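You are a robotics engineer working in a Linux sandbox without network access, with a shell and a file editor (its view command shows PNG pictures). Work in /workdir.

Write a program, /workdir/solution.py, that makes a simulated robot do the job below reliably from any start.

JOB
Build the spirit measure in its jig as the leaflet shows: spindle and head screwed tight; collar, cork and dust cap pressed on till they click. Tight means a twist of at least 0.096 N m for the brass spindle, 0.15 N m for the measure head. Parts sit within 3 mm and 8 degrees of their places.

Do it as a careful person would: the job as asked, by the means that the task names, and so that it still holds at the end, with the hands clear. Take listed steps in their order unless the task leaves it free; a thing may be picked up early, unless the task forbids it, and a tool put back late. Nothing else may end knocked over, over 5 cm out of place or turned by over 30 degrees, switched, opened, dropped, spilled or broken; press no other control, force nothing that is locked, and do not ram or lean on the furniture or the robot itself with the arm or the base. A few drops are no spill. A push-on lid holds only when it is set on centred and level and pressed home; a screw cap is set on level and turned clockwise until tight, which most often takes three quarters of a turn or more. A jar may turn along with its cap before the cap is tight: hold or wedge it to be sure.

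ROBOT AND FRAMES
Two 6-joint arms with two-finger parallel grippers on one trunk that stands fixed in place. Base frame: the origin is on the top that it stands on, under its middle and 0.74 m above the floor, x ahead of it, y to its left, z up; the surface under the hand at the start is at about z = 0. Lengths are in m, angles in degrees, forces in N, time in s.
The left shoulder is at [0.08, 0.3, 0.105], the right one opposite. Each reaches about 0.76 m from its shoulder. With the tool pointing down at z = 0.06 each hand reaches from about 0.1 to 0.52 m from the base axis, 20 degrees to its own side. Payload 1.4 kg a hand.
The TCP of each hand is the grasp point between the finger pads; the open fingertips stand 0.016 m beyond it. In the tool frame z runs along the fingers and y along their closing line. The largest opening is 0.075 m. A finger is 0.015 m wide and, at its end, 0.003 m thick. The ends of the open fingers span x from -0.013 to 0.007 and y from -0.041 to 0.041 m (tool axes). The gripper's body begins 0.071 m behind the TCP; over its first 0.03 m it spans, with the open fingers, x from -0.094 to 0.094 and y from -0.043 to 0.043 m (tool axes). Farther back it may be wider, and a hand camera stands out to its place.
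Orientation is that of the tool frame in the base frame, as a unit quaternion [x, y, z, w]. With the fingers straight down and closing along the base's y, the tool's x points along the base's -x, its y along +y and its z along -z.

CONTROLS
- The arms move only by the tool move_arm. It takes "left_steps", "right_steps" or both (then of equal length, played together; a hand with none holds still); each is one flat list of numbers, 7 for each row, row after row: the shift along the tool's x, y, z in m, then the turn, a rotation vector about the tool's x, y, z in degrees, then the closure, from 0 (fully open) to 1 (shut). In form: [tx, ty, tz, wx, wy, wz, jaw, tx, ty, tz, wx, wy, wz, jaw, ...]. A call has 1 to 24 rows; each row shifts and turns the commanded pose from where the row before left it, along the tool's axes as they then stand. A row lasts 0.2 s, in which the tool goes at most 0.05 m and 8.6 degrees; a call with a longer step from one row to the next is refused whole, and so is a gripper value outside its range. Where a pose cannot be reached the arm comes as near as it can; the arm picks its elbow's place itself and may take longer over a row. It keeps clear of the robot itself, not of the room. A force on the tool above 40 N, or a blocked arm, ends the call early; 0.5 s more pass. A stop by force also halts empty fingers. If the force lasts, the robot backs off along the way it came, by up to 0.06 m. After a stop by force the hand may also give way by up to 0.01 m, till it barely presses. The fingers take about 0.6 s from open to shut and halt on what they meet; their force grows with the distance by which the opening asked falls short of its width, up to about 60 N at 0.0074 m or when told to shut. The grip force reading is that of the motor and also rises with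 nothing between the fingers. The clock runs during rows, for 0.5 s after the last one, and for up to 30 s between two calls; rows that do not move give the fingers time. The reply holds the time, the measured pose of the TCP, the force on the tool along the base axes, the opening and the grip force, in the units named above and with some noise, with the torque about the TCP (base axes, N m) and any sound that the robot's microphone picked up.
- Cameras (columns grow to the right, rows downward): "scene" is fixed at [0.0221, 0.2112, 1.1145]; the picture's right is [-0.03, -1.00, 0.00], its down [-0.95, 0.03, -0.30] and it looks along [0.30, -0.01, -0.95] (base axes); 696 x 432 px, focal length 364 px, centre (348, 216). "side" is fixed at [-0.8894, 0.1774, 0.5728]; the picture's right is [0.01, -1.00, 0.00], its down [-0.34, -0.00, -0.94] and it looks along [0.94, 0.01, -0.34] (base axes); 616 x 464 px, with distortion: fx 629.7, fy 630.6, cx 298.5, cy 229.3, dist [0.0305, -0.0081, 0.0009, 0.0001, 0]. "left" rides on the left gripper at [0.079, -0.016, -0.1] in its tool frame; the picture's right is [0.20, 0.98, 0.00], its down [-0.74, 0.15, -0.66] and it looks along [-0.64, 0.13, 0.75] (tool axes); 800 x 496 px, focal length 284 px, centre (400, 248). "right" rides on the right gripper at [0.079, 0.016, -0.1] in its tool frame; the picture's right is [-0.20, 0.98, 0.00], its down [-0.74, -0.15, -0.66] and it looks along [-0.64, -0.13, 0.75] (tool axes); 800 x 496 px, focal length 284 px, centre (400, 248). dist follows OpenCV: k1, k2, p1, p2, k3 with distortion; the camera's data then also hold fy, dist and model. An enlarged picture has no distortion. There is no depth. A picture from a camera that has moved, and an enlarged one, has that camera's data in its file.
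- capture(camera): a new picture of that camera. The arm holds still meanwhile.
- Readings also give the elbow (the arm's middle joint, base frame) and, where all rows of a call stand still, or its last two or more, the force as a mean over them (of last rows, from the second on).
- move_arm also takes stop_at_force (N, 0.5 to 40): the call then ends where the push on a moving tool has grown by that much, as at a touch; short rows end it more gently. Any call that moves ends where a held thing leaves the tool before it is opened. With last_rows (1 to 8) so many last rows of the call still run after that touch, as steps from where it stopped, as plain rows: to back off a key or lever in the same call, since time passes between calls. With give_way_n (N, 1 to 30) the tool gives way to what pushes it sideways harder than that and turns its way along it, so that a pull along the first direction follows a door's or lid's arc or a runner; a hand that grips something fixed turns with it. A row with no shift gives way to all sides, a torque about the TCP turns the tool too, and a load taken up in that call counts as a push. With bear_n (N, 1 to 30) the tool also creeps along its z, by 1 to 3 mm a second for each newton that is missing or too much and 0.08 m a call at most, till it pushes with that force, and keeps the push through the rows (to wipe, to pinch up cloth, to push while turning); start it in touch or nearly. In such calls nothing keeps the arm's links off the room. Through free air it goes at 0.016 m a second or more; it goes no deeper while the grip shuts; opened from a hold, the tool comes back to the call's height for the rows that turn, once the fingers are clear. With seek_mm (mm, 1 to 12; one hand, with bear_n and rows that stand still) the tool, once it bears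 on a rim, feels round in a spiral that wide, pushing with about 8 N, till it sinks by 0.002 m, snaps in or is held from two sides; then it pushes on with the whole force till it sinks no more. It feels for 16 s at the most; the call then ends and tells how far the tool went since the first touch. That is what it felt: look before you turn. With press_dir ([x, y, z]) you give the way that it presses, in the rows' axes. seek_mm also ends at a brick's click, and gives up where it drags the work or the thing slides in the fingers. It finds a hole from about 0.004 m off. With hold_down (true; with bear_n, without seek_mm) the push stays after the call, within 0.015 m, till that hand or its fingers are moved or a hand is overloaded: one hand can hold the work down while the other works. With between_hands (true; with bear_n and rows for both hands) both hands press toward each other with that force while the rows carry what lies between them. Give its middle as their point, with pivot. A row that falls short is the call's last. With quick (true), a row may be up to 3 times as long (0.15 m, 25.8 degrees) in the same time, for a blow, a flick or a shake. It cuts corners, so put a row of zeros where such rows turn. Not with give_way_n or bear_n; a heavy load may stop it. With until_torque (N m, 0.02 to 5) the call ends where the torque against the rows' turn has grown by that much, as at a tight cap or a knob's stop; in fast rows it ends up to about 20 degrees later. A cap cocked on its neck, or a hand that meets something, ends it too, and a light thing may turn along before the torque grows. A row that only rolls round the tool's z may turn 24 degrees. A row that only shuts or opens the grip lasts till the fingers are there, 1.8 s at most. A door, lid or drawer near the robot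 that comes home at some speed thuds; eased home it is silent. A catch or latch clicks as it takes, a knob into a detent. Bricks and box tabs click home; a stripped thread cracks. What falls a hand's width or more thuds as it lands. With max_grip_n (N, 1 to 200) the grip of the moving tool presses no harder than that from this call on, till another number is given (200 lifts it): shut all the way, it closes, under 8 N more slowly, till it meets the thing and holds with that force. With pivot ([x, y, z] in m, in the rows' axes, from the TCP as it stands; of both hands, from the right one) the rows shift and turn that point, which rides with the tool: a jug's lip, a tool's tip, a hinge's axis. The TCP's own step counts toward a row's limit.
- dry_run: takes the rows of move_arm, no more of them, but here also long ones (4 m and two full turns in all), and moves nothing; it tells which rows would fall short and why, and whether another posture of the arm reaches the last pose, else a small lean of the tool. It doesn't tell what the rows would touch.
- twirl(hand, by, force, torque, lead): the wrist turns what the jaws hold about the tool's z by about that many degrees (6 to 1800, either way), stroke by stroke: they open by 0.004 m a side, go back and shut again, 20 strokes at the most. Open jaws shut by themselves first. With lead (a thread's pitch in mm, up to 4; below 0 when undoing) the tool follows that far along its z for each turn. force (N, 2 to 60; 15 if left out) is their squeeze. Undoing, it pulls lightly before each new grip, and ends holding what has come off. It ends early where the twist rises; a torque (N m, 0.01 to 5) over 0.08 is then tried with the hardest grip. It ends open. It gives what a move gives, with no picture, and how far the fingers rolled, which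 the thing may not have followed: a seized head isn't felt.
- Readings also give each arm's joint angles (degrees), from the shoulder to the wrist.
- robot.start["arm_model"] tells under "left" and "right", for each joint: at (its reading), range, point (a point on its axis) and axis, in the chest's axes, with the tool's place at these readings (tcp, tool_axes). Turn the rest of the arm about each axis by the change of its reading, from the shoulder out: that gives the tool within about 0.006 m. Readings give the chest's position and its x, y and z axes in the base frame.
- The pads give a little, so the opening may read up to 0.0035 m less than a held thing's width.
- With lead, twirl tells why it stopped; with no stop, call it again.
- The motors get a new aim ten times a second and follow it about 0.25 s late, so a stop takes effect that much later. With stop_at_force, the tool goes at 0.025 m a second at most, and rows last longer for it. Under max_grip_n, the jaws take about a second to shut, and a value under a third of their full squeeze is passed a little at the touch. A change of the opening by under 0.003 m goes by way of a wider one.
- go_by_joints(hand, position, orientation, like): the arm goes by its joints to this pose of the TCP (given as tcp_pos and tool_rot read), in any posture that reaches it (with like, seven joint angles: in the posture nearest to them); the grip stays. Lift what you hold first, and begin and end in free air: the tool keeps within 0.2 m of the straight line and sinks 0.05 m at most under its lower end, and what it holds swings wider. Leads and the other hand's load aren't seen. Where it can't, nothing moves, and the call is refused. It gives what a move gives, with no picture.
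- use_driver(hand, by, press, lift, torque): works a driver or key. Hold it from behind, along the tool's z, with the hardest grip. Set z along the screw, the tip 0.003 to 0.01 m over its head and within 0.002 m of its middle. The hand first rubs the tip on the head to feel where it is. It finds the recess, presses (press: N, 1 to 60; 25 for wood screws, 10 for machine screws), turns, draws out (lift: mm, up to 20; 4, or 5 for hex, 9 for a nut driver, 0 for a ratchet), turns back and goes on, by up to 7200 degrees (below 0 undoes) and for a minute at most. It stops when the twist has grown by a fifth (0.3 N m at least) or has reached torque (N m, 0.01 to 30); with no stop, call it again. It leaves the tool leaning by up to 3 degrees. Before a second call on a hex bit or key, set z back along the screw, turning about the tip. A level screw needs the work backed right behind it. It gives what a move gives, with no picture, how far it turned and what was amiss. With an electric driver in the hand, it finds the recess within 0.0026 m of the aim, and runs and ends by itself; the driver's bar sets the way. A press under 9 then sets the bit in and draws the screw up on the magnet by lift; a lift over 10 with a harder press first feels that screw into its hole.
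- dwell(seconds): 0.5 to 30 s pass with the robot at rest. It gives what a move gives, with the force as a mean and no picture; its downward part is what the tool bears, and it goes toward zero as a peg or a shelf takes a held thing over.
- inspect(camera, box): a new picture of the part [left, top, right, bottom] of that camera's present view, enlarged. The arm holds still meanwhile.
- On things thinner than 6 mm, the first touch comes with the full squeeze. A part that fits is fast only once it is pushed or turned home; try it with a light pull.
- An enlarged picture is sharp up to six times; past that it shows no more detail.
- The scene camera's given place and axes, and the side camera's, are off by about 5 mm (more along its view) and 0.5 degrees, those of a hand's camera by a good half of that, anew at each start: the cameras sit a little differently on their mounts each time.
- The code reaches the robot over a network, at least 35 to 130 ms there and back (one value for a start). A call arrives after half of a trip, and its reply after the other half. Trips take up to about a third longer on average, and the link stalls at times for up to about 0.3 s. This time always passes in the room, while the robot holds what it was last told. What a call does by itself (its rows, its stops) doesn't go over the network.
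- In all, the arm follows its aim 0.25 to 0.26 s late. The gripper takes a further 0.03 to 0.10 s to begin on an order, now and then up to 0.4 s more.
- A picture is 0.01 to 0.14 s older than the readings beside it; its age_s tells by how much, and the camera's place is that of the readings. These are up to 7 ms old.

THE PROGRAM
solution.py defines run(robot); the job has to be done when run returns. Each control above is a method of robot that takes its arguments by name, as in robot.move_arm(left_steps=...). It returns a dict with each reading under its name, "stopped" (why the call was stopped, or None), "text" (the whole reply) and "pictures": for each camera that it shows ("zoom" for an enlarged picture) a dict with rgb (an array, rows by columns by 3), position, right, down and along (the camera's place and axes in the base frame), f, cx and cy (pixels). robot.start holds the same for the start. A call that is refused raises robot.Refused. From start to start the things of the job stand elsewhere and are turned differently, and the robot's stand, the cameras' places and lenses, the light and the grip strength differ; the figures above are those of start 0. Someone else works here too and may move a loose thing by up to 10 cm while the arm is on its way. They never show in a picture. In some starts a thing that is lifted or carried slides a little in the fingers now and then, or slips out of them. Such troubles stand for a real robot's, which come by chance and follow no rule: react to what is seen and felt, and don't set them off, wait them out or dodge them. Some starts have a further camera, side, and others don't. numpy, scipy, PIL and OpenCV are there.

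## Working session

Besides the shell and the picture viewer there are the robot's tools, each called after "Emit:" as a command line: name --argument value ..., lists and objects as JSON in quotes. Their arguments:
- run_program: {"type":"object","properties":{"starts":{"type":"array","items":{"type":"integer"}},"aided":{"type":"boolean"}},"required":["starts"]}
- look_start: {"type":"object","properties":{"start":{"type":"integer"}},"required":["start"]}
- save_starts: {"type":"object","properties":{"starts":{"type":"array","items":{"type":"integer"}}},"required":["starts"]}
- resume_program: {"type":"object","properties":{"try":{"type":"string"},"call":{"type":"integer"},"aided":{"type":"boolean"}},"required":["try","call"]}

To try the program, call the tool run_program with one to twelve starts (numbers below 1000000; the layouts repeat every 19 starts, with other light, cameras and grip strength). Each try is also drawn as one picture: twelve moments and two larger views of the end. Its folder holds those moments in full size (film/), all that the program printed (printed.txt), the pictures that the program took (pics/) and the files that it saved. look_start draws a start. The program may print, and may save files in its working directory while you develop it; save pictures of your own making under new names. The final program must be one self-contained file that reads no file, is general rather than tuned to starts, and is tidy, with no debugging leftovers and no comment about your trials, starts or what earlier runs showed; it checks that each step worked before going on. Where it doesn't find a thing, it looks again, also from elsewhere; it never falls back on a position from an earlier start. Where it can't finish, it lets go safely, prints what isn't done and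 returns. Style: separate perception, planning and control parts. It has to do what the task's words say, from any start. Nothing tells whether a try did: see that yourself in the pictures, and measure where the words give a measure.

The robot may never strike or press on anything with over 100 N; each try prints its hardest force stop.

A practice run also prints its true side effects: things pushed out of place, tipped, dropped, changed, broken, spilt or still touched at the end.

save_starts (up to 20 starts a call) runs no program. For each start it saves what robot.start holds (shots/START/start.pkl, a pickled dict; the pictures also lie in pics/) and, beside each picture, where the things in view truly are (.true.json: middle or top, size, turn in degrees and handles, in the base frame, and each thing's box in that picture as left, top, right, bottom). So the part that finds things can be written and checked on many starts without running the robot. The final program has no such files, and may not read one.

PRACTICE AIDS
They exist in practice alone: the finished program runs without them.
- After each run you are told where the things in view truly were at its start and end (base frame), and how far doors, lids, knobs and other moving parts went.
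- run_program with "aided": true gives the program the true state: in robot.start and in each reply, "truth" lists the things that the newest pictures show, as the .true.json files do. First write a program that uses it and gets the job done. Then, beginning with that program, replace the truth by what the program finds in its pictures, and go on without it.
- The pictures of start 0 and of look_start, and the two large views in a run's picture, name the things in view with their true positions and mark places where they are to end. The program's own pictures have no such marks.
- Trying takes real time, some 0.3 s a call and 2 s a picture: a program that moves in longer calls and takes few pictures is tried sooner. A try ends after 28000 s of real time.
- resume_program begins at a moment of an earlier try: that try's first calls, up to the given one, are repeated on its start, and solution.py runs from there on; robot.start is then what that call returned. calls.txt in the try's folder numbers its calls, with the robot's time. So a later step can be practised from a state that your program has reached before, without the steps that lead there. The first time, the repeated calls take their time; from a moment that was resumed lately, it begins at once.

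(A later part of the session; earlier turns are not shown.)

```bash
cd /workdir && cat sol/d_edges.py sol/e_find.py sol/f_jig.py sol/f_parts.py
```

```text
# ======================================================================================
# Perception
# ======================================================================================

def camera_pose(picture):
    u, _, v = np.linalg.svd(np.stack([picture['right'], picture['down'], picture['along']], 1))
    return frame(u @ v, picture['position'])


class View:
    """A picture together with the best known pose of its camera."""

    def __init__(self, picture, pose=None):
        self.rgb = np.asarray(picture['rgb'], np.float32)
        self.focal = picture['f']
        self.centre = np.array([picture['cx'], picture['cy']], float)
        self.size = np.array(self.rgb.shape[1::-1])
        self.pose = camera_pose(picture) if pose is None else pose
        self._tensors, self._gate = {}, 1.0

    def showing(self, image):
        """The same view with another picture in it."""
        return View(dict(rgb=image, f=self.focal, cx=self.centre[0], cy=self.centre[1]), self.pose)

    def gated(self, mask):
        """The same view with only those edges that lie in the mask."""
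        view = self.showing(self.rgb)
        view._gate = mask.astype(np.float32)[..., None]
        return view

    @property
    def eye(self):
        return self.pose[:3, 3]

    def depths(self, points):
        return (points - self.eye) @ self.pose[:3, 2]

    def pixels(self, points):
        local = (points - self.eye) @ self.pose[:3, :3]
        return local[..., :2] / np.maximum(local[..., 2:], 1e-6) * self.focal + self.centre

    def rays(self, pixels):
        flat = (pixels - self.centre) / self.focal
        return np.concatenate([flat, np.ones_like(flat[..., :1])], -1) @ self.pose[:3, :3].T

    def on_level(self, pixels, height):
        """Where the rays through the pixels meet the level plane at that height."""
        rays = self.rays(pixels)
        return self.eye + rays * (height - self.eye[2]) / np.minimum(rays[..., 2:], -1e-3)

    def shows(self, pixels, margin=2):
        return ((pixels > margin) & (pixels < self.size - margin)).all(-1)

    def edge_strength(self, pixels, normals, blur):
        """The colour step across lines with the given normals; pixels is (line, sample, 2)."""
        blur = round(max(blur, 0.8), 1)
        if blur not in self._tensors:
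            soft = cv2.GaussianBlur(self.rgb, (0, 0), blur)
            gx, gy = (cv2.Sobel(soft, cv2.CV_32F, *d) * blur * 0.3 for d in ((1, 0), (0, 1)))
            self._tensors[blur] = np.dstack([(gx * gx - gy * gy).sum(2), (2 * gx * gy).sum(2)]) * self._gate
        tensor = sample(self._tensors[blur], pixels)
        nx, ny = normals[:, :1], normals[:, 1:]
        return np.sqrt(np.maximum(tensor[..., 0] * (nx * nx - ny * ny) + tensor[..., 1] * 2 * nx * ny, 0))


def sample(image, pixels):
    """The image's values at an array of (row, column, 2) pixel positions; zero outside it."""
    at = np.clip(pixels - 0.5, -9, 9999).astype(np.float32)
    return cv2.remap(image, at[..., 0], at[..., 1], cv2.INTER_LINEAR)


def unhidden(points, eye, bodies):
    """Which points can be seen from the eye past the bodies, given as (shape, pose) pairs."""
    steps = np.cumsum(np.linspace(0.3 * MM, 1.6 * MM, 120))
    marched = points[:, None] + unit(eye - points)[:, None] * steps[:, None]
    seen = np.ones(len(points), bool)
    for shape, pose in bodies:
        seen[seen] = ~shape.contains(apply(inverse(pose), marched[seen])).any(1)
    return seen


class Outline:
    """The visible contours of a body in a view, and how they move with the body's pose."""

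    def __init__(self, view, shape, pose, others):
        points, tangents, outward = shape.outline(apply(inverse(pose), view.eye))
        world = apply(pose, points)
        keep = view.shows(view.pixels(world)) & (view.depths(world) > 0.02)
        keep[keep] = unhidden(world[keep], view.eye, [(shape, pose), *others])
        self.view, self.share = view, keep.mean()
        self.points, self.tangents, self.outward = points[keep], tangents[keep], outward[keep]

    def at(self, pose):
        """Pixels, outward normals and the pixels' change along these with a twist of the body."""
        view = self.view
        world = apply(pose, self.points)
        pixels = view.pixels(world)
        along = unit(view.pixels(apply(pose, self.points + 0.1 * MM * self.tangents)) - pixels)
        normals = along[:, ::-1] * [-1, 1]
        outward = view.pixels(apply(pose, self.points + 0.1 * MM * self.outward)) - pixels
        normals *= np.where((outward * normals).sum(1) < 0, -1, 1)[:, None]
        slope = np.c_[normals * view.focal, -(normals * (pixels - view.centre)).sum(1)]
        slope = slope / view.depths(world)[:, None] @ view.pose[:3, :3].T @ pose[:3, :3]
        return pixels, normals, np.hstack([slope, np.cross(self.points, slope)])


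class Fit:
    """A body's pose, its covariance as a twist, and the share of the outline that lies on edges."""

    def __init__(self, pose, covariance, support, points):
        self.pose, self.covariance, self.support, self.points = pose, covariance, support, points

    @property
    def position(self):
        return self.pose[:3, 3]


def clarity(strength):
    """Edge strength brought to 0..1, so that strong edges do not outvote faint ones."""
    return strength ** 2 / (strength ** 2 + 14.0 ** 2)


def best_shift(view, pixels, normals, reach, step):
    """The shift in the picture, within reach, that lays the outline on the most edges."""
    line = np.arange(-int(reach / step), int(reach / step) + 1) * step
    shifts = np.stack(np.meshgrid(line, line), -1).reshape(-1, 2)
    strength = view.edge_strength(pixels[:, None] + shifts, normals, 0.7 * step)
    score = np.sqrt(clarity(strength) * np.minimum(strength / 60, 1)).mean(0)
    return shifts[np.argmax(score * (1 - 0.15 * (shifts ** 2).sum(1) / reach ** 2))]


def nearest_edges(view, pixels, normals, reach):
    """For each outline point the offset along its normal to the likeliest edge, and its weight."""
    offsets = np.arange(-np.ceil(reach) - 1, np.ceil(reach) + 1.1, 0.5)
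    strength = view.edge_strength(pixels[:, None] + normals[:, None] * offsets[:, None], normals,
                                  1.0 if reach < 6 else 1.5)
    before, at, after = strength[:, :-4], strength[:, 2:-2], strength[:, 4:]
    peak = (at >= strength[:, 1:-3]) & (at > strength[:, 3:-1]) & (at > 4)
    k = np.argmax(peak * np.sqrt(at) * np.exp(-(offsets[2:-2] / reach) ** 2), 1)
    i = np.arange(len(k))
    before, at, after = before[i, k], at[i, k], after[i, k]
    finer = np.clip(0.5 * (before - after) / np.minimum(before - 2 * at + after, -1e-6), -0.5, 0.5)
    return offsets[2:-2][k] + finer, peak[i, k] * clarity(at)


def fit_outline(view, shape, guess, spread, others=(), search=0.0, reach=1.6 * MM, start=None):
    """Moves a body from its guessed pose till its outline lies on the picture's edges.

    spread holds the guess's six standard deviations along and about the body's axes, or their
    covariance. search is how far across the line of sight the whole body is sought from the pose
    where the fit starts, and reach how far each point then looks for its edge.
    """
    spread = spread if np.ndim(spread) == 2 else np.diag(np.square(spread))
    prior = np.linalg.inv(block_diag(spread, shape.roughness ** 2))
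    pose, swelling = guess if start is None else start, 0.0
    scale = view.focal / max(view.depths(pose[:3, 3]), 0.02)
    information, support, outline = prior, 0.0, None
    reaches = ([search] if search else []) + list(np.geomspace(reach, 0.3 * MM, 5 + int(reach / MM / 2)))
    for stage, reach in enumerate(reaches):
        if stage < 2 or reach > 0.8 * MM:
            outline = Outline(view, shape, pose, others)
        if len(outline.points) < 12:
            return Fit(guess, spread, 0.0, 0)
        pixels, normals, slopes = outline.at(pose)
        pixels, slopes = pixels + normals * swelling * scale, np.c_[slopes, np.full(len(pixels), scale)]
        if search and stage == 0:
            shift = best_shift(view, pixels, normals, reach * scale, max(1.0, reach * scale / 22, 0.4 * MM * scale))
            offsets, weights, reach = normals @ shift, np.ones(len(pixels)), 6 * MM * scale
        else:
            reach = max(reach * scale, 2.0)
            offsets, weights = nearest_edges(view, pixels, normals, reach)
        off_guess, step = np.r_[untwist(inverse(guess) @ pose), swelling], np.zeros(7)
        noise = max(0.3, reach / 5, shape.roughness * scale) ** 2 * max(1.0, len(pixels) / 25)
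        if search and stage == 0:
            noise = 1.0
        for tolerance in (reach, reach / 2, reach / 3):
            robust = weights / (1 + ((offsets - slopes @ step) / tolerance) ** 2) ** 2 / noise
            information = slopes.T @ (slopes * robust[:, None]) + prior
            step = np.linalg.solve(information, slopes.T @ (robust * offsets) - prior @ off_guess)
        pose, swelling = pose @ twist(step[:6]), swelling + step[6]
        near = max(1.0, max(0.25 * MM, 1.3 * shape.roughness) * scale)
        support = np.mean(weights * (abs(offsets - slopes @ step) < near))
    return Fit(pose, np.linalg.inv(information)[:6, :6], support, len(outline.points))

# Colours as log(red / green), log(blue / green) and log brightness, all less the table's: for each
# material one or more rows of three means and three standard deviations.
TABLE_COLOUR = np.array([0.075, -0.15, 5.05])
COLOURS = {
    'table': [(0, 0, 0, .02, .025, .2), (0, 0, -.5, .03, .04, .3)],
    'paper': [(-.02, .09, .2, .02, .025, .18)],
    'blue': [(-.45, .56, -.9, .2, .14, .45)],
    'wood': [(.21, -.19, -.47, .045, .065, .25)],
    'black': [(0, .06, -1.5, .035, .08, .45), (0, .06, -1.1, .03, .07, .45), (-.02, .09, -.45, .025, .05, .35)],
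    'steel': [(-.02, .08, -.4, .025, .05, .35)],
    'chrome': [(-.03, .13, -.2, .03, .04, .4), (-.01, .04, -.45, .02, .03, .25)],
    'glass': [(-.125, .09, -.45, .045, .035, .22)],
    'brass': [(.19, -.7, -.68, .06, .26, .33)],
    'yellow': [(.12, -.82, -.53, .04, .3, .37)],
    'copper': [(.47, -.44, -.76, .12, .17, .38)],
    'cork': [(.14, -.14, -.6, .055, .085, .42)],
    'red': [(.97, 0, -.76, .17, .08, .27)],
    'green': [(-.78, -.42, -.68, .15, .07, .25)],
}


class Colours:
    """For each pixel of a view, how much it looks like each material rather than like the table."""

    def __init__(self, view, blind=None):
        self.view = view
        self.seen = np.ones(view.rgb.shape[:2], np.float32) if blind is None else 1 - blind.astype(np.float32)
        light = np.log(cv2.GaussianBlur(view.rgb, (0, 0), 0.7) + 6)
        features = np.dstack([light[..., 0] - light[..., 1], light[..., 2] - light[..., 1], light.mean(2)])
        self.features = features - self._table_colour(features).astype(np.float32)
        self._table = self._density('table')
        soft = cv2.GaussianBlur(view.rgb, (0, 0), 1.0)
        steps = np.linalg.norm([cv2.Sobel(soft, cv2.CV_32F, *d) * 0.3 for d in ((1, 0), (0, 1))], axis=(0, 3))
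        self._maps = {'table': self._table / (self._table + 6), 'edge': cv2.dilate(clarity(steps), np.ones((7, 7)))}

    def _table_colour(self, features):
        samples = features[::4, ::4][self.seen[::4, ::4] > 0]
        colour = TABLE_COLOUR
        for width in (.06, .05, .04, .03, .02, .02):
            weights = np.exp(-0.5 * (((samples - colour) / [width, width, .3]) ** 2).sum(1))
            colour = (weights @ samples + colour) / (weights.sum() + 1)
        return colour

    def _density(self, material):
        total = 0
        for row in np.array(COLOURS[material], np.float32):
            distance = (((self.features - row[:3]) / row[3:]) ** 2).sum(2)
            total = total + (1 + distance / 12) ** -7.5 / (15.7 * row[3:].prod() * len(COLOURS[material]))
        return total

    def likeness(self, material):
        if material not in self._maps:
            density = self._density(material)
            self._maps[material] = density / (density + 0.5 * self._table + 0.1 + 0.003 * density.max())
        return self._maps[material]


def level_grid(half_x, half_y, height, step):
    x, y = np.meshgrid(np.linspace(-half_x, half_x, int(2 * half_x / step) + 1),
                       np.linspace(-half_y, half_y, int(2 * half_y / step) + 1))
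    return np.stack([x.ravel(), y.ravel(), np.full(x.size, height)], 1)


def level_border(half_x, half_y, height, step):
    grid = level_grid(half_x, half_y, height, step)
    return grid[(abs(grid[:, 0]) > half_x - 1e-6) | (abs(grid[:, 1]) > half_y - 1e-6)]


def leaflet_face(across, up):
    """Points of the leaflet's leaning board; across in metres, up as a share of its height."""
    across, up = (a.ravel() for a in np.meshgrid(across, up))
    return np.stack([across, -0.09 + 0.16 * up, 0.26 * up], 1)


# A pattern lists (points, material, weight, level): a point adds weight * (likeness - level).
JIG_PATTERN = [(level_grid(.061, .036, .004, .017), 'blue', 1.0, .5),
               (level_border(.072, .047, .004, .014), 'blue', -0.7, .0),
               (level_border(.08, .055, 0, .02), 'table', 0.7, .6)]
LEAFLET_PATTERN = [(leaflet_face(np.linspace(-.2, .2, 11), np.linspace(.33, .95, 6)), 'paper', 1.0, .3),
                   (leaflet_face(np.linspace(-.2, .06, 8), [.04, .18]), 'paper', 1.0, .3),
                   (leaflet_face([.09, .103, .167, .18], [.06, .13, .2]), 'blue', 2.0, .2),
                   (leaflet_face([-.225, .225], np.linspace(.05, .95, 8)), 'paper', -0.5, .0),
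                   (level_grid(.2, 0, 0, .04) + [0, -.107, 0], 'table', 1.5, .6)]
REST_PATTERN = [(np.vstack([level_grid(.072, 0, .01, .006) + [0, side * .011, 0] for side in (-1, 1)]
                           + [level_grid(0, .027, .004, .006) + [side * .068, 0, 0] for side in (-1, 1)]), 'wood', 1.0, .2),
                (level_border(.085, .04, 0, .012), 'wood', -1.0, .0),
                (level_border(.085, .04, 0, .012), 'table', 0.5, .6)]


def pattern_scores(sights, pattern, places):
    """How well the pattern matches at each (x, y, yaw), as a share of a perfect match in one view."""
    cos, sin = np.cos(places[:, 2:]), np.sin(places[:, 2:])
    scores, perfect = np.zeros(len(places)), 0.0
    for points, material, weight, level in pattern:
        x, y, z = points.T
        perfect += len(points) * max(weight, 0) * (1 - level)
        for colours in sights:
            gain = (colours.likeness(material) - level) * colours.seen * weight
            for k in range(0, len(places), 8000):
                part = slice(k, k + 8000)
                world = np.stack(np.broadcast_arrays(places[part, :1] + cos[part] * x - sin[part] * y,
                                                     places[part, 1:2] + sin[part] * x + cos[part] * y, z), -1)
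                scores[part] += sample(gain, colours.view.pixels(world)).sum(1)
    return scores / perfect


def find_pattern(sights, pattern, spots, yaws, step):
    """The best level pose of a pattern near any of the spots, and its score."""
    if not len(spots):
        return None, 0.0
    places = np.c_[np.repeat(spots[:, :2], len(yaws), 0), np.tile(yaws, len(spots))]
    best = places[np.argmax(pattern_scores(sights, pattern, places))]
    around = np.stack(np.meshgrid(*[np.arange(-2, 3)] * 3), -1).reshape(-1, 3) * [step, step, yaws[1] - yaws[0]]
    for size in (0.5, 0.25, 0.25, 0.12, 0.06):
        places = best + around * size
        scores = pattern_scores(sights, pattern, places)
        best = places[np.argmax(scores)]
    return upright([best[0], best[1], 0], best[2]), scores.max()


def work_area(step, around=None, reach=None):
    """A grid over the part of the table where things may stand, or over a disc of it."""
    if around is None:
        return level_grid(0.46, 0.78, 0, step) + [0.4, 0, 0]
    grid = level_grid(reach, reach, 0, step)
    return grid[np.linalg.norm(grid, axis=1) <= reach] + [around[0], around[1], 0]


def spots_showing(sights, materials, spots, height, radius):
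    """Those spots that have one of the materials within the radius in some view."""
    keep = np.zeros(len(spots), bool)
    for colours in sights:
        view = colours.view
        like = np.max([colours.likeness(m) for m in materials], 0) * colours.seen
        distance = cv2.distanceTransform((like < 0.6).astype(np.uint8), cv2.DIST_L2, 3)
        points = spots + UP * height
        pixels = view.pixels(points)
        inside = view.shows(pixels) & (view.depths(points) > 0.03)
        column, row = pixels[inside].astype(int).T
        keep[inside] |= distance[row, column] <= radius * view.focal / view.depths(points[inside])
    return spots[keep]


def find_jig(sights, around=None, reach=None):
    spots = spots_showing(sights, ['blue'], work_area(8 * MM, around, reach), 10 * MM, 8 * MM)
    pose, score = find_pattern(sights, JIG_PATTERN, spots, np.arange(0, 180, 10) * DEG, 8 * MM)
    return pose if score > 0.45 else None


def find_leaflet(sights, jig):
    """The leaflet, which stands off one of the jig's long sides and faces it."""
    found = []
    for away in (jig[:3, 1], -jig[:3, 1]):
        spots = work_area(15 * MM, jig[:3, 3] + 0.3 * away, 0.18)
        yaws = np.arctan2(-away[0], away[1]) + np.arange(-25, 26, 5) * DEG
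        found.append(find_pattern(sights, LEAFLET_PATTERN, spots, yaws, 15 * MM))
    pose, score = max(found, key=lambda option: option[1])
    return pose if score > 0.3 else None


def find_rest(sights, around=None, reach=None):
    spots = spots_showing(sights, ['wood'], work_area(6 * MM, around, reach), 10 * MM, 14 * MM)
    pose, score = find_pattern(sights, REST_PATTERN, spots, np.arange(0, 180, 6) * DEG, 6 * MM)
    return pose if score > 0.25 else None


def fit_jig(view, guess, others, doubt):
    """The jig's pose in a hand camera's view, from a guess that may be off by doubt."""
    red, _, blue = np.moveaxis(cv2.GaussianBlur(view.rgb, (0, 0), 1.0), 2, 0)
    blueness = np.clip(((blue - red) / (blue + red + 8) + 0.05) / 0.3, 0, 1)
    plate = np.vstack([level_border(*Jig.HALF, z, 0.04) for z in (0, Jig.THICKNESS)])
    coarse, scale = 4, view.focal / view.depths(guess[:3, 3])
    pad = int(doubt * scale / coarse) + 1
    small = cv2.resize(blueness, None, fx=1 / coarse, fy=1 / coarse, interpolation=cv2.INTER_AREA)
    stencil = np.zeros_like(small)
    cv2.fillConvexPoly(stencil, cv2.convexHull((view.pixels(apply(guess, plate)) / coarse).astype(np.int32)), 1)
    match = cv2.matchTemplate(np.pad(small - 0.4, pad), stencil, cv2.TM_CCORR)
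    shift = (np.array(cv2.minMaxLoc(match)[3]) - pad) * coarse / scale
    spread = np.repeat([doubt / 2, doubt / 0.6], 3)
    fit = fit_outline(view.showing(np.dstack([blueness * 120] * 3)), Jig(near_edges=True), guess, spread, others,
                      reach=doubt / 4, start=shifted(guess, view.pose[:3, :2] @ shift))
    beside_blue = view.gated(cv2.dilate(blueness, np.ones((5, 5))) > 0.6)
    return fit_outline(beside_blue, Jig(), guess, spread, others, reach=2.0 * MM, start=fit.pose)



def spread_in(axes, body, deviations):
    """The covariance, as a twist of the body, of deviations along and about other axes."""
    turn = np.kron(np.eye(2), body[:3, :3].T @ axes[:3, :3])
    return turn @ np.diag(np.square(deviations)) @ turn.T


def best_fit(view, shape, guess, spread, others, search):
    """The better of a fit that starts at the guess and one that seeks the body around it."""
    near = fit_outline(view, shape, guess, spread, others)
    if near.support > 0.7:
        return near
    sought = fit_outline(view, shape, guess, spread, others, search=search)
    return sought if sought.support > near.support + 0.05 else near


def fit_part(view, name, guess, spread, others, search):
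    """A part's best fit. The rims of wide parts also fit, less well, at wrong distances, so several are tried."""
    shape = SHAPES[name]
    best = first = best_fit(view, shape, guess, spread, others, search)
    if shape.extent > 15 * MM and 0.15 < first.support < 0.7:
        sight = unit(first.position - view.eye)
        along = np.r_[sight @ guess[:3, :3], 0, 0, 0] * 2.5 * MM
        for farther in np.array([-3, 3, -6, 6]) * MM:
            other = fit_outline(view, shape, guess, spread + np.outer(along, along), others,
                                start=shifted(first.pose, sight * farther))
            if other.support > max(best.support, first.support + 0.08):
                best = other
    return best


def standing_spread(name, doubt):
    """How far off a part that stands on the table or on the rest may be."""
    turn = 0.1 * DEG if SHAPES[name].bar is None else 6 * DEG
    return np.diag(np.square([doubt, doubt, 2.5 * MM, 0.6 * DEG, 0.6 * DEG, turn]))


def held_spread(name, tool, guess, doubt):
    """How far off a part may be between the fingers, which centre it and leave it free in their plane."""
    spread = spread_in(tool, guess, [doubt, 0.3 * MM, doubt, 0.5 * DEG, doubt / 0.04, 0.7 * DEG])
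    if SHAPES[name].bar is not None:
        spread[5, 5] += (3 * DEG) ** 2
    return spread


def fit_held(view, name, tool, held, others, doubt):
    """The pose of a part between the fingers, where it was or farther down if it has slid."""
    guess = tool @ held
    spread = held_spread(name, tool, guess, doubt)
    best = first = fit_part(view, name, guess, spread, others, 4 * doubt)
    sunk = guess[2, 3] - first.position[2] > 1.2 * MM
    if first.support < 0.65 or sunk:
        spread = spread + spread_in(np.eye(4), guess, [0, 0, 6 * MM, 0, 0, 0])
        to_beat = first.support + (-0.02 if sunk else 0.1)
        for slide in np.array([3, 6, 10, 15]) * MM:
            other = fit_outline(view, SHAPES[name], guess, spread, others, 3 * MM, start=shifted(guess, -UP * slide))
            if other.support > to_beat:
                best, to_beat = other, other.support
    return best


def centred(held, name):
    """A held part's pose once the fingers have drawn its axis into their middle plane."""
    axis = unit(held[:3, 2] * [1, 0, 1])
    turn = twist(np.r_[np.zeros(3), np.cross(held[:3, 2], axis)])
    return frame(turn[:3, :3] @ held[:3, :3], held[:3, 3] * [1, 0, 1])


AROUND = np.array([rot_z(a)[:, 0] for a in np.arange(24) * np.pi / 12])


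def part_pattern(name, pose):
    """The pattern of a part that rests in that pose over the origin, with bare table round it."""
    points, materials = SHAPES[name].skin()
    points = apply(pose, points)
    border = points[np.argmax(points @ AROUND.T, 0)] * [1, 1, 0] + AROUND * 7 * MM
    return ([(points[materials == material], material, 1.0, .1) for material in set(materials)]
            + [(points[::2], 'edge', 1.5, .5), (border, materials[0], -1.0, .0), (border, 'table', 1.0, .5)])


def likely_poses(sight, name, resting, spots, count):
    """The poses on the spots in which a part that rests so matches the view's colours best, with their scores."""
    shape, pattern = SHAPES[name], part_pattern(name, resting)
    for material in (shape.materials[0], 'edge'):
        spots = spots_showing([sight], [material], spots, 8 * MM, shape.radius)
    on_table = [(AROUND[::2] * (shape.extent + 20 * MM), 'table', 1.0, .3)]
    spots = spots[pattern_scores([sight], on_table, spots * [1, 1, 0]) > 0]
    turns = 2 * np.pi if abs(resting[2, 2]) < 0.99 else np.pi if shape.bar is not None else DEG
    yaws = np.arange(0, turns, 10 * DEG)
    places = np.c_[np.repeat(spots[:, :2], len(yaws), 0), np.tile(yaws, len(spots))]
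    scores, found = pattern_scores([sight], pattern, places), []
    while len(found) < count and len(places) and scores.max() > 0.1:
        best = np.argmax(scores)
        found.append((upright([*places[best, :2], 0], places[best, 2]) @ resting, scores[best]))
        scores[np.linalg.norm(places[:, :2] - places[best, :2], axis=1) < 8 * MM + shape.radius / 2] = 0
    return found


class Sighting:
    """A part at one place of a view, with a merit made of its colours and its outline."""

    def __init__(self, view, name, guess, score):
        shape = SHAPES[name]
        spread = spread_in(np.eye(4), guess, [4 * MM, 4 * MM, 1 * MM, 0.3 * DEG, 0.3 * DEG, 8 * DEG])
        fit = best_fit(view, shape, guess, spread, (), 4 * MM)
        self.name, self.pose, self.merit = name, fit.pose, score * fit.support
        pixels = view.pixels(apply(fit.pose, shape.skin()[0])).astype(np.float32)
        self._middle, self._hull = tuple(pixels.mean(0).tolist()), cv2.convexHull(pixels)

    def overlaps(self, other):
        return any(cv2.pointPolygonTest(a._hull, b._middle, True) > -2 for a, b in ((self, other), (other, self)))


def find_parts(sight, choices):
    """Shares out the things in a view among the parts. choices lists (name, resting pose, spots)."""
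    sightings = [Sighting(sight.view, name, pose, score) for name, resting, spots in choices
                 for pose, score in likely_poses(sight, name, resting, spots, 4)]
    names, things, best = list(dict.fromkeys(choice[0] for choice in choices)), [], {}
    merits = np.zeros((len(names), len(sightings)))
    for sighting in sorted(sightings, key=lambda sighting: -sighting.merit):
        column = next((k for k, thing in enumerate(things) if thing.overlaps(sighting)), len(things))
        things += [sighting] * (column == len(things))
        cell = names.index(sighting.name), column
        merits[cell] = best.setdefault(cell, sighting).merit
    cells = zip(*linear_sum_assignment(merits ** 2, maximize=True))
    return {best[cell].name: best[cell] for cell in cells if merits[cell] > 0.17}
```

```bash
cd /workdir && cat sol/g_calib.py sol/h_plan.py sol/i_carry.py
```

```text
class Calibration:
    """Where the hands truly are, learned from the pictures that their cameras take of the jig.

    A true joint angle is the motor's plus an offset, a bend under the arm's weight and a play that
    depends on the way the joint last turned. A small twist of the tool takes up the rest.
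    """
    EXPECTED = np.r_[np.zeros(6), np.array([0, .05, .06, .4, .4, 0, -.15, 0, 0, -.1, -.15, -.15]) * DEG, np.zeros(6)]
    SPREAD = np.r_[np.array([3, 3, 3, 3, 3, 5, .01, .04, .06, .35, .3, .01, .12, .03, .03, .1, .12, .12]) * DEG,
                   np.full(3, 0.8 * MM), np.full(3, 0.25 * DEG)]
    JOINT_NOISE = np.array([.08, .04, .04, .12, .12, .15]) * DEG

    def __init__(self):
        self.values = {hand: self.EXPECTED.copy() for hand in SIDES}
        self.jig = self._first_jig = None
        self._sightings = []

    def set_rough_jig(self, pose):
        self.jig = self._first_jig = pose

    def count(self, hand):
        return sum(sighting[0] == hand for sighting in self._sightings)

    def play(self, hand):
        return self.values[hand][12:18]

    def _correction(self, hand, joints, sense):
        values = self.values[hand]
        return values[:6] + values[6:12] * Chain(hand, joints).gravity_torques() + values[12:18] * sense

    def chain(self, hand, joints, sense):
        chain = Chain(hand, joints + self._correction(hand, joints, sense))
        chain.tool = chain.tool @ twist(self.values[hand][18:])
        return chain

    def motor_joints(self, hand, pose, slack=0.0):
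        """The motor angles for a true tool pose, or None if the arm cannot take it."""
        true = joints_for(hand, pose @ inverse(twist(self.values[hand][18:])))
        if true is None:
            return None
        joints = true - self._correction(hand, true - self.values[hand][:6], 0.0)
        return joints if np.all((joints > LOWEST - slack) & (joints < HIGHEST + slack)) else None

    def learn(self, hand, joints, sense, fit):
        """Takes in a fit of the jig that was made with the arm at these motor angles."""
        seen = inverse(self.chain(hand, joints, sense).tool) @ fit.pose
        self._sightings.append((hand, joints, sense, seen, fit.covariance))
        DATA.append(('sighting', hand, joints, sense, seen, fit.covariance, self._first_jig))
        for _ in range(3):
            self._improve()

    def _improve(self):
        hands, size = list(SIDES), len(self.EXPECTED)
        jig_off = np.r_[(self.jig - self._first_jig)[:2, 3], wrap(yaw_of(self.jig) - yaw_of(self._first_jig))]
        weights = np.r_[self.SPREAD, self.SPREAD, 8 * MM, 8 * MM, 1.5 * DEG] ** -2
        information = np.diag(weights)
        pull = -weights * np.concatenate([self.values[hand] - self.EXPECTED for hand in hands] + [jig_off])
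        turn = np.kron(np.eye(2), self.jig[:3, :3])
        for hand, joints, sense, seen, covariance in self._sightings:
            chain = self.chain(hand, joints, sense)
            placed = chain.tool @ seen
            miss = turn @ untwist(inverse(self.jig) @ placed)
            by_joint, axes = chain.jacobian(placed[:3, 3]), chain.tool[:3, :3]
            by_tool = np.block([[axes, np.cross(axes.T, placed[:3, 3] - chain.tool[:3, 3]).T], [0 * axes, axes]])
            slopes, first = np.zeros((6, len(weights))), hands.index(hand) * size
            slopes[:, first:first + size] = np.hstack([by_joint, by_joint * chain.gravity_torques(),
                                                       by_joint * sense, by_tool])
            slopes[[0, 1, 5], [-3, -2, -1]] = -1
            weight = np.linalg.inv(2 * turn @ covariance @ turn.T + by_joint * self.JOINT_NOISE ** 2 @ by_joint.T
                                   + np.diag(np.repeat([0.15 * MM, 0.05 * DEG], 3) ** 2))
            information += slopes.T @ weight @ slopes
            pull -= slopes.T @ weight @ miss
        step = np.linalg.solve(information, pull)
        for k, hand in enumerate(hands):
            self.values[hand] = self.values[hand] + step[k * size:(k + 1) * size]
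        self.jig = upright(self.jig[:3, 3] + [step[-3], step[-2], 0], yaw_of(self.jig) + step[-1])


# ======================================================================================
# Planning
# ======================================================================================

def hand_spheres(hand, opening):
    """Spheres (x, y, z, radius) in the tool frame that cover the fingers, the gripper and its camera."""
    spheres = []
    for back in np.array([0, 8, 16, 24, 33, 42, 51, 60, 68, 80]) * MM:
        width, thickness = (np.interp(back, Fingers.BACK, v) for v in (Fingers.WIDTH, Fingers.THICKNESS))
        radius = min(thickness / 2, 8 * MM)
        for x in np.linspace(radius, width - radius, int(width / max(7 * MM, 1.5 * radius)) + 2):
            for y in {radius, thickness - radius}:
                spheres += [(Fingers.EDGE - x, side * (opening / 2 + y), FINGERTIP - radius - back, radius)
                            for side in (-1, 1)]
    spheres += [(x, y, -.088, .018) for x in np.linspace(-.09, .005, 5) for y in (-.035, 0, .035)]
    spheres += [(-.044, 0, z, .045) for z in (-.12, -.15)] + [(-.044, 0, z, .058) for z in (-.18, -.23)]
    spheres += [(x, -.016 * SIDES[hand], -.103, r) for x, r in ((.08, .02), (.05, .012), (.02, .012))]
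    return np.array(spheres)


def load_spheres(shape, pose):
    """Spheres that cover a held part, whose pose is given in the tool frame."""
    around = np.array([rot_z(a)[:, 0] for a in np.arange(8) * np.pi / 4])
    points = [around * (shape.radius - 3 * MM) + UP * 3 * MM, [UP * (shape.height - 3 * MM)]]
    if shape.bar is not None:
        points.append([[x, 0, 3 * MM] for x in np.linspace(-1, 1, 9) * shape.extent])
    points = apply(pose, np.vstack(points))
    return np.c_[points, np.full(len(points), 3 * MM)]


def link_spheres(chain):
    """Spheres that cover the upper arm and the forearm."""
    t = np.linspace(0, 1, 7)[:, None]
    points = np.vstack([chain.points[k] + (chain.points[k + 1] - chain.points[k]) * t for k in (1, 2)])
    return np.c_[points, np.repeat([.045, .06], 7)]


def moved_spheres(pose, spheres):
    return np.c_[apply(pose, spheres[:, :3]), spheres[:, 3]]


def outside(*excess):
    """The distance from a box-like body, given how far a point is beyond each pair of its faces."""
    excess = np.array(excess)
    return np.linalg.norm(np.maximum(excess, 0), axis=0) + np.minimum(excess.max(0), 0)


def box_distance(points, pose, half_x, half_y, top):
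    x, y, z = apply(inverse(pose), points).T
    return outside(abs(x) - half_x, abs(y) - half_y, z - top)


def part_distance(points, shape, pose):
    x, y, z = apply(inverse(pose), points).T
    foot = shape.corners[shape.corners[:, 0] > 0.85 * shape.radius, 1].max()
    stem = shape.corners[shape.corners[:, 1] >= min(foot + 1 * MM, shape.height), 0].max()
    radial = np.hypot(x, y)
    distance = np.minimum(outside(radial - shape.radius, z - foot, -z), outside(radial - stem, z - shape.height, -z))
    if shape.bar is not None:
        distance = np.minimum(distance, box_distance(points, pose, shape.bar[0], shape.bar[1], shape.bar[3]))
    return distance


def mast_distance(points):
    """The distance from the pole that leans backward on the robot's trunk."""
    along, points = rot_y(-25 * DEG)[:, 2], points - UP * 0.1
    return np.linalg.norm(points - np.outer(np.maximum(points @ along, 0), along), axis=1) - 0.025


def guard_distance(hand, pose):
    """How far a hand keeps from where the robot's own guard halts it, near the arms' bases and the trunk."""
    spheres = [(x, side * y, z, r) for x, y, z, r in ((-2, 36, -3, 53), (1, 56, -49, 50), (-59, 37, -57, 69))
               for side in (-1, 1)] + [(89, -18 * SIDES[hand], -109, 54)]
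    x, y, z, radius = moved_spheres(pose, np.array(spheres) * MM).T
    ahead, across = x - arm_base('left')[0], abs(abs(y) - arm_base('left')[1])
    found = [outside(abs(ahead) - .005, across - .071, z - .036), outside(np.hypot(ahead, across) - .019, z - .115),
             outside(np.hypot(x, y) - .009, z - .044)]
    return (np.min(found, 0) - radius).min()


class Room:
    """What stands where, and how far a set of spheres keeps from it."""
    FAR = 0.04
    WALL = 0.47    # from the jig, which is bolted to the bench, toward the leaflet

    def __init__(self, calibration):
        self.calibration = calibration
        self.leaflet = self.rest = None
        self.loose = {}
        self.built = {}
        self.arms = {}

    @property
    def jig(self):
        return self.calibration.jig

    def bodies(self, ignore=()):
        """The (shape, pose) of every part that is loose or in the jig."""
        poses = {**self.loose, **{name: self.jig @ pose for name, pose in self.built.items()}}
        return [(SHAPES[name], pose) for name, pose in poses.items() if name not in ignore]

    def distances(self, spheres, ignore=()):
        """For each sphere its distance from the nearest thing that stands on the table."""
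        points = spheres[:, :3]
        found = [outside(np.hypot(points[:, 0], points[:, 1]) - 0.05, points[:, 2] - 0.11), mast_distance(points)]
        found += [box_distance(points, upright(arm_base(hand) * [1, 1, 0]), .04, .105, .01) for hand in SIDES]
        if self.leaflet is not None:
            x, y, z = apply(inverse(self.leaflet), points).T
            found.append(outside(abs(x) - 0.225, (-0.1 - y) * 0.852 + z * 0.524, z - 0.27, y - 0.13))
            backward = self.jig[:3, 1] * np.sign(self.jig[:3, 1] @ self.leaflet[:3, 1])
            found.append(self.WALL - (points - self.jig[:3, 3]) @ backward)
        if self.jig is not None and 'jig' not in ignore:
            found += [box_distance(points, self.jig, *Jig.HALF, Jig.BOLT[2]),
                      box_distance(points, self.jig, *Jig.BLOCK[:2], Jig.TOP)]
        if self.rest is not None and 'rest' not in ignore:
            found.append(box_distance(points, self.rest, .077, .032, REST_HEIGHT))
        low, high = points.min(0) - 0.17, points.max(0) + 0.17
        found += [part_distance(points, shape, pose) for shape, pose in self.bodies(ignore)
                  if np.all((pose[:3, 3] > low) & (pose[:3, 3] < high + 0.05))]
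        return np.min(found, 0) - spheres[:, 3]

    def clearance(self, hand, pose, spheres, ignore=(), slack=0.0):
        """How far the arm keeps from everything with its tool at the pose; -1 if out of reach."""
        joints = self.calibration.motor_joints(hand, pose, slack)
        if joints is None:
            return -1.0
        chain = Chain(hand, joints)
        links, tool = link_spheres(chain), moved_spheres(pose, spheres)
        bulk = tool[tool[:, 3] > 7 * MM]
        found = [self.distances(np.vstack([tool, links[8:]]), ignore).min(), self.FAR,
                 2 * (bulk[:, 2] - bulk[:, 3]).min(), guard_distance(hand, chain.tool) - 6 * MM,
                 gap(bulk, np.vstack([links[:5], np.r_[arm_base(hand) * [1, 1, .4], .05]]))]
        found += [gap(np.vstack([bulk, links]), other) - 0.02 for name, other in self.arms.items() if name != hand]
        return min(found)


def gap(some, others):
    """The least distance between two sets of spheres."""
    return (np.linalg.norm(some[:, None, :3] - others[:, :3], axis=2) - some[:, 3:] - others[:, 3]).min()


def stance_of(hand, pose):
    """A tool pose as distance and bearing from the arm's base, height, turn off that bearing, and tilt."""
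    x, y, _ = pose[:3, 3] - arm_base(hand)
    heading, tilt = heading_and_tilt(pose)
    bearing = np.arctan2(y, x)
    return np.array([np.hypot(x, y), bearing, pose[2, 3], wrap(heading - bearing), tilt])


def pose_of(hand, stance):
    distance, bearing, height, turn, tilt = stance
    position = arm_base(hand) * [1, 1, 0] + rot_z(bearing)[:, 0] * distance + UP * height
    return tool_pose(position, bearing + turn, tilt)


def stance_path(hand, stances, step=32 * MM, turn=6 * DEG):
    """Poses through the stances in steps that fit into one row each."""
    poses = []
    for a, b in zip(stances, stances[1:]):
        distance, bearing, height, twisting, tilt = b - a
        length = np.linalg.norm([distance, bearing * max(a[0], b[0]), height])
        count = int(np.ceil(max(length / step, np.hypot(bearing + twisting, tilt) / turn) - 0.02))
        poses += [pose_of(hand, a + (b - a) * k / count) for k in range(1, count + 1)]
    return poses


def straight_path(start, goal, step):
    move = untwist(inverse(start) @ goal)
    count = max(1, int(np.ceil(max(np.linalg.norm(move[:3]) / step, np.linalg.norm(move[3:]) / (5 * DEG)))))
    return [start @ twist(move * k / count) for k in range(1, count + 1)]


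def raised(room, hand, stance, height, distance):
    """The nearest stance within reach that is at least that high and at most that far out."""
    for nearer in (0, .03, .06, .1):
        for straighten in (1, .5, 0):
            for more_tilt in np.arange(0, 56, 5) * DEG:
                other = np.array([min(stance[0], distance) - nearer, stance[1], max(stance[2], height),
                                  stance[3] * straighten, stance[4] + more_tilt])
                joints = room.calibration.motor_joints(hand, pose_of(hand, other))
                if joints is not None and joints[3] < 81 * DEG and joints[2] > 28 * DEG:
                    return other
    return stance


def tilted_into_reach(room, hand, pose):
    """The pose, tilted about the fingertips by as little as keeps the wrist off its end."""
    tip = frame(None, apply(pose, UP * FINGERTIP))
    for axis in (pose[:3, 1], rot_z(stance_of(hand, pose)[1])[:, 1]):
        for more_tilt in np.arange(0, 40, 1.0) * DEG:
            other = tip @ twist(np.r_[0, 0, 0, -axis * more_tilt]) @ inverse(tip) @ pose
            if room.calibration.motor_joints(hand, other) is not None:
                return other
    return pose


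class Route:
    """Finds a way through free air for a hand, as low and direct as is safe."""
    DETOURS = ((.1, 9), (.125, 9), (.15, 9), (.1, .3), (.18, 9), (.15, .3), (.21, 9), (.15, .22), (.24, 9), (.21, .3))

    def __init__(self, room, hand, start, goal, spheres):
        self.room, self.hand, self.spheres, self.goal = room, hand, spheres, goal
        self.ends = [stance_of(hand, start), stance_of(hand, goal)]
        self.slack = (3.5 if room.calibration.motor_joints(hand, start) is not None else 7) * DEG
        self.tight = [(pose[:3, 3], max(room.clearance(hand, pose_of(hand, end), spheres, slack=np.pi), least))
                      for pose, end, least in zip((start, goal), self.ends, (-0.1, -0.03))]

    def is_free(self, stances, margin):
        """Near its ends a way need not keep more clear of things than the ends themselves do."""
        for pose in stance_path(self.hand, stances, 16 * MM, 3 * DEG):
            wanted = min(margin, *(least - 2 * MM + 15 * margin * np.linalg.norm(pose[:3, 3] - end)
                                   for end, least in self.tight))
            if self.room.clearance(self.hand, pose, self.spheres, slack=self.slack) < wanted:
                return False
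        return True

    def detours(self):
        a, b = self.ends
        yield [a, b]
        for height, distance in self.DETOURS:
            via = ((a, 9), (a, distance), (b, distance), (b, 9))
            yield [a, *(raised(self.room, self.hand, stance, height, far) for stance, far in via), b]

    def roam(self, margin):
        """Grows a tree of free legs from each end till the two meet."""
        random, trees, (a, b) = np.random.default_rng(0), [[[end]] for end in self.ends], self.ends
        for _ in range(150):
            stance = a + (b - a) * np.clip(random.uniform(-.6, 1.6), 0, 1) + random.normal(0, [.05, .15, .04, .4, .2])
            stance, met = raised(self.room, self.hand, stance, random.uniform(0.05, 0.25), 9), []
            for tree in trees:
                branch = min(tree, key=lambda way: np.linalg.norm((way[-1] - stance) * [1, .4, 1, .1, .1]))
                if self.is_free([branch[-1], stance], margin):
                    tree.append(branch + [stance])
                    met.append(tree[-1])
            if len(met) == 2:
                return met[0] + met[1][-2::-1]
        return None

    def poses(self):
        for margin in (20 * MM, 10 * MM, 2 * MM):
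            way = next((way for way in self.detours() if self.is_free(way, margin)), None) or self.roam(margin)
            if way:
                return stance_path(self.hand, way) or [self.goal]
        raise Failure(f'the {self.hand} hand has no free way')


def parking_pose(room, hand):
    """A folded pose, turned away from the other arm as far as the room allows."""
    spheres = hand_spheres(hand, FULL_OPENING)
    poses = [pose_of(hand, [distance, SIDES[hand] * bearing * DEG, .13, 0, 0])
             for bearing in (75, 55, 95, 35, 15, -5, -25) for distance in (.2, .15)]
    return max(poses, key=lambda pose: room.clearance(hand, pose, spheres))


def viewing_poses(room, hand, target, ranges):
    """Free poses whose tool points at the target from one of the ranges."""
    spheres, bearing = hand_spheres(hand, FULL_OPENING), stance_of(hand, frame(None, target))[1]
    poses = [tool_pose(target, bearing + turn * DEG, tilt * DEG) @ frame(None, -UP * distance)
             for turn in (0, -25, 25, -50, 50, -75, 75) for tilt in (0, 15, 30, 45, 58) for distance in ranges]
    return [pose for pose in poses if pose[2, 3] > 0.11 and room.clearance(hand, pose, spheres) > 0.035]


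def calibration_poses(room, hand, count):
    """Views of the jig from postures that differ as much as they can."""
    poses = viewing_poses(room, hand, room.jig[:3, 3], (.12, .15, .19, .24, .3))
    if not poses:
        return []
    joints = np.array([room.calibration.motor_joints(hand, pose) for pose in poses]) * [1.5, 1, 1, 1, 1, .6]
    distances = np.array([np.linalg.norm((pose - room.jig)[:3, 3]) for pose in poses])
    chosen = [int(np.argmin(abs(joints[:, 4]) + abs(joints[:, 5]) + 8 * abs(distances - 0.17)))]
    while len(chosen) < min(count, len(poses)):
        novelty = np.linalg.norm(joints[:, None] - joints[chosen], axis=2).min(1)
        chosen.append(int(np.argmax(novelty / (0.1 + distances))))
    return [poses[k] for k in chosen[:1] + sorted(chosen[1:], key=lambda k: joints[k, 5])]



def stack_top(room):
    return max([Jig.TOP] + [pose[2, 3] + SHAPES[name].height for name, pose in room.built.items()])


def grasp_pose(part, heading, tilt, grip):
    """The tool's pose on a standing part. The more it tilts, the nearer to their corner the pads take it."""
    corner = part[:3, 3] + UP * grip - rot_z(heading)[:, 0] * Fingers.EDGE * max(0.0, 1 - tilt / (45 * DEG))
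    return tool_pose(corner, heading, tilt) @ frame(None, (-Fingers.EDGE, 0, -FINGERTIP))


def usual_width(name):
    return SHAPES[name].width_above(STEPS[name].grip * MM)


def wide_opening(width):
    """The opening with which the fingers pass a part that wide."""
    return min(width + 18 * MM, FULL_OPENING)


@dataclass
class Grasp:
    """A way to take a part from the table or to put it there; retreat leads from it into free air."""
    hand: str
    heading: float
    tilt: float
    grip: float
    width: float
    pose: np.ndarray
    retreat: np.ndarray
    cost: float

    @property
    def hover(self):
        return shifted(self.pose, self.retreat)


def posture_cost(room, hand, pose):
    """Grows as the wrist turns and as the joints near their ends."""
    joints = room.calibration.motor_joints(hand, pose, np.pi)
    near_end = np.maximum(0, 1 - np.minimum(joints - LOWEST, HIGHEST - joints) / (10 * DEG))
    return 0.5 * (joints[4] ** 2 + joints[5] ** 2) + (near_end ** 2).sum()


def plan_grasp(room, hand, name, part, heading, tilt, grip):
    """The grasp with that heading, tilt and height of the fingertips, or None if there is no room for it."""
    width = SHAPES[name].width_above(grip)
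    pose, spheres = grasp_pose(part, heading, tilt, grip), hand_spheres(hand, wide_opening(width))
    ignore = (name, 'rest') if part[2, 3] > REST_HEIGHT / 2 else (name,)
    clearance = room.clearance(hand, pose, spheres, ignore)
    if clearance < 3 * MM:
        return None
    rise = max(SHAPES[name].height - grip + 18 * MM, 68 * MM - part[2, 3] - grip, 35 * MM)
    for slant in dict.fromkeys((0.0, tilt / 2, tilt)):
        retreat = (UP - rot_z(heading)[:, 0] * np.tan(slant)) * rise
        retreat *= min(1, 0.1 / np.linalg.norm(retreat))
        least = min(room.clearance(hand, shifted(pose, retreat * share), spheres, ignore) for share in (.25, .5, 1))
        if least >= 3 * MM:
            tight = max(0, 1 - min(least, clearance) / (20 * MM))
            cost = posture_cost(room, hand, pose) + 3 * tight ** 2 + slant
            return Grasp(hand, heading, tilt, grip, width, pose, retreat, cost)
    return None


def grasps(room, hand, name, part, tilt, grip):
    """All grasps of a standing part with that tilt and height of the fingertips, best first."""
    bearing = stance_of(hand, part)[1]
    found = (plan_grasp(room, hand, name, part, bearing + turn * DEG, tilt, grip) for turn in range(-90, 91, 15))
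    return sorted((grasp for grasp in found if grasp), key=lambda grasp: grasp.cost)


@dataclass
class Fitting:
    """The yaw at which a held part goes down the jig's axis, and how far it can be turned from there."""
    yaw: float
    stroke: float
    cost: float


def plan_fitting(room, hand, name, held):
    """The best way to bring a part that is held so into the jig, or None."""
    step, spheres = STEPS[name], hand_spheres(hand, wide_opening(usual_width(name)))

    def cost_at(yaw):
        poses = [upright(room.jig[:3, 3] + UP * height, yaw) @ inverse(held)
                 for height in (stack_top(room) + 14 * MM, step.seat * MM)]
        clearance = min(room.clearance(hand, pose, spheres, ('jig', name, *room.built)) for pose in poses)
        if clearance < 8 * MM:
            return np.inf
        return posture_cost(room, hand, poses[0]) + 3 * max(0, 1 - clearance / (25 * MM)) ** 2

    ahead = stance_of(hand, room.jig)[1] - heading_and_tilt(inverse(held))[0]
    if step.action == 'screw':
        yaws = ahead + np.arange(-90, 91, 15) * DEG
        costs = [cost_at(yaw) for yaw in yaws]
        options = [Fitting(yaws[j], yaws[j] - yaws[i], max(costs[i:j + 1]) / 4 + 3 / (yaws[j] - yaws[i]) - 1.3)
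                   for i in range(len(yaws)) for j in range(i + 4, len(yaws))]
    elif SHAPES[name].bar is not None:
        options = [Fitting(yaw, 0.0, cost_at(yaw)) for yaw in yaw_of(room.jig) + np.array([0, np.pi])]
    else:
        options = [Fitting(yaw, 0.0, cost_at(yaw)) for yaw in ahead + np.arange(-60, 61, 20) * DEG]
    return min((option for option in options if option.cost < np.inf), key=lambda option: option.cost, default=None)


def plan_direct(room, name, part, hands):
    """The best grasp from which the part can go straight into the jig, or None."""
    options = []
    for hand in hands:
        for rank, tilt in enumerate(np.array(STEPS[name].tilts) * DEG):
            found = grasps(room, hand, name, part, tilt, STEPS[name].grip * MM)
            for grasp in found[:1] if SHAPES[name].bar is None else found:
                fitting = plan_fitting(room, hand, name, inverse(grasp.pose) @ part)
                if fitting is not None:
                    far = stance_of(hand, room.jig)[0]
                    options.append((grasp.cost + fitting.cost + 0.4 * rank + 3 * far, grasp))
    return min(options, key=lambda option: option[0], default=(0, None))[1]


def free_spots(room, name, margin):
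    """Places on the table, near the jig and clear of everything, where a part may be put down."""
    spots = work_area(0.03, room.jig[:3, 3], 0.3)
    spots = spots[spots[:, 0] > 0.1]
    spheres = np.c_[spots + UP * 5 * MM, np.full(len(spots), SHAPES[name].extent)]
    return spots[room.distances(spheres, (name,)) > margin]


def plan_relay(room, name, hands):
    """A grasp of a loose part and one for putting it down where it can be taken into the jig."""
    part = room.loose[name]
    takes = []
    for hand in hands:
        for tilt in np.array([10, 0, 20, 30, 40, 46, 52, 58, 63, 67]) * DEG:
            for grip in np.arange(STEPS[name].grip * MM, max(0.75 * SHAPES[name].height, 4 * MM), 4 * MM):
                found = grasps(room, hand, name, part, tilt, grip)[:1]
                takes += [(grasp.cost + 2 * tilt ** 2 + 20 * grip, grasp) for grasp in found]
                if tilt < 45 * DEG:
                    break
    builder = min(hands, key=lambda hand: stance_of(hand, room.jig)[0])
    for _, take in sorted(takes, key=lambda option: option[0]):
        for margin in (45 * MM, 25 * MM):
            spots = free_spots(room, name, margin)
            reaches = np.array([np.linalg.norm((spots - arm_base(hand))[:, :2], axis=1) for hand in (take.hand, builder)])
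            order = np.argsort(abs(reaches[0] - 0.3 - 0.25 * take.tilt) + 2 * abs(reaches[1] - 0.3)
                               + 0.3 * np.linalg.norm(spots - part[:3, 3], axis=1))
            for spot in spots[order[:25]]:
                for put in grasps(room, take.hand, name, upright(spot), take.tilt, take.grip)[:1]:
                    placed = upright(spot, yaw_of(part) + put.heading - take.heading)
                    if plan_direct(room, name, placed, hands):
                        return take, put
    raise Failure(f'no hand can bring the {name} to the jig')
```

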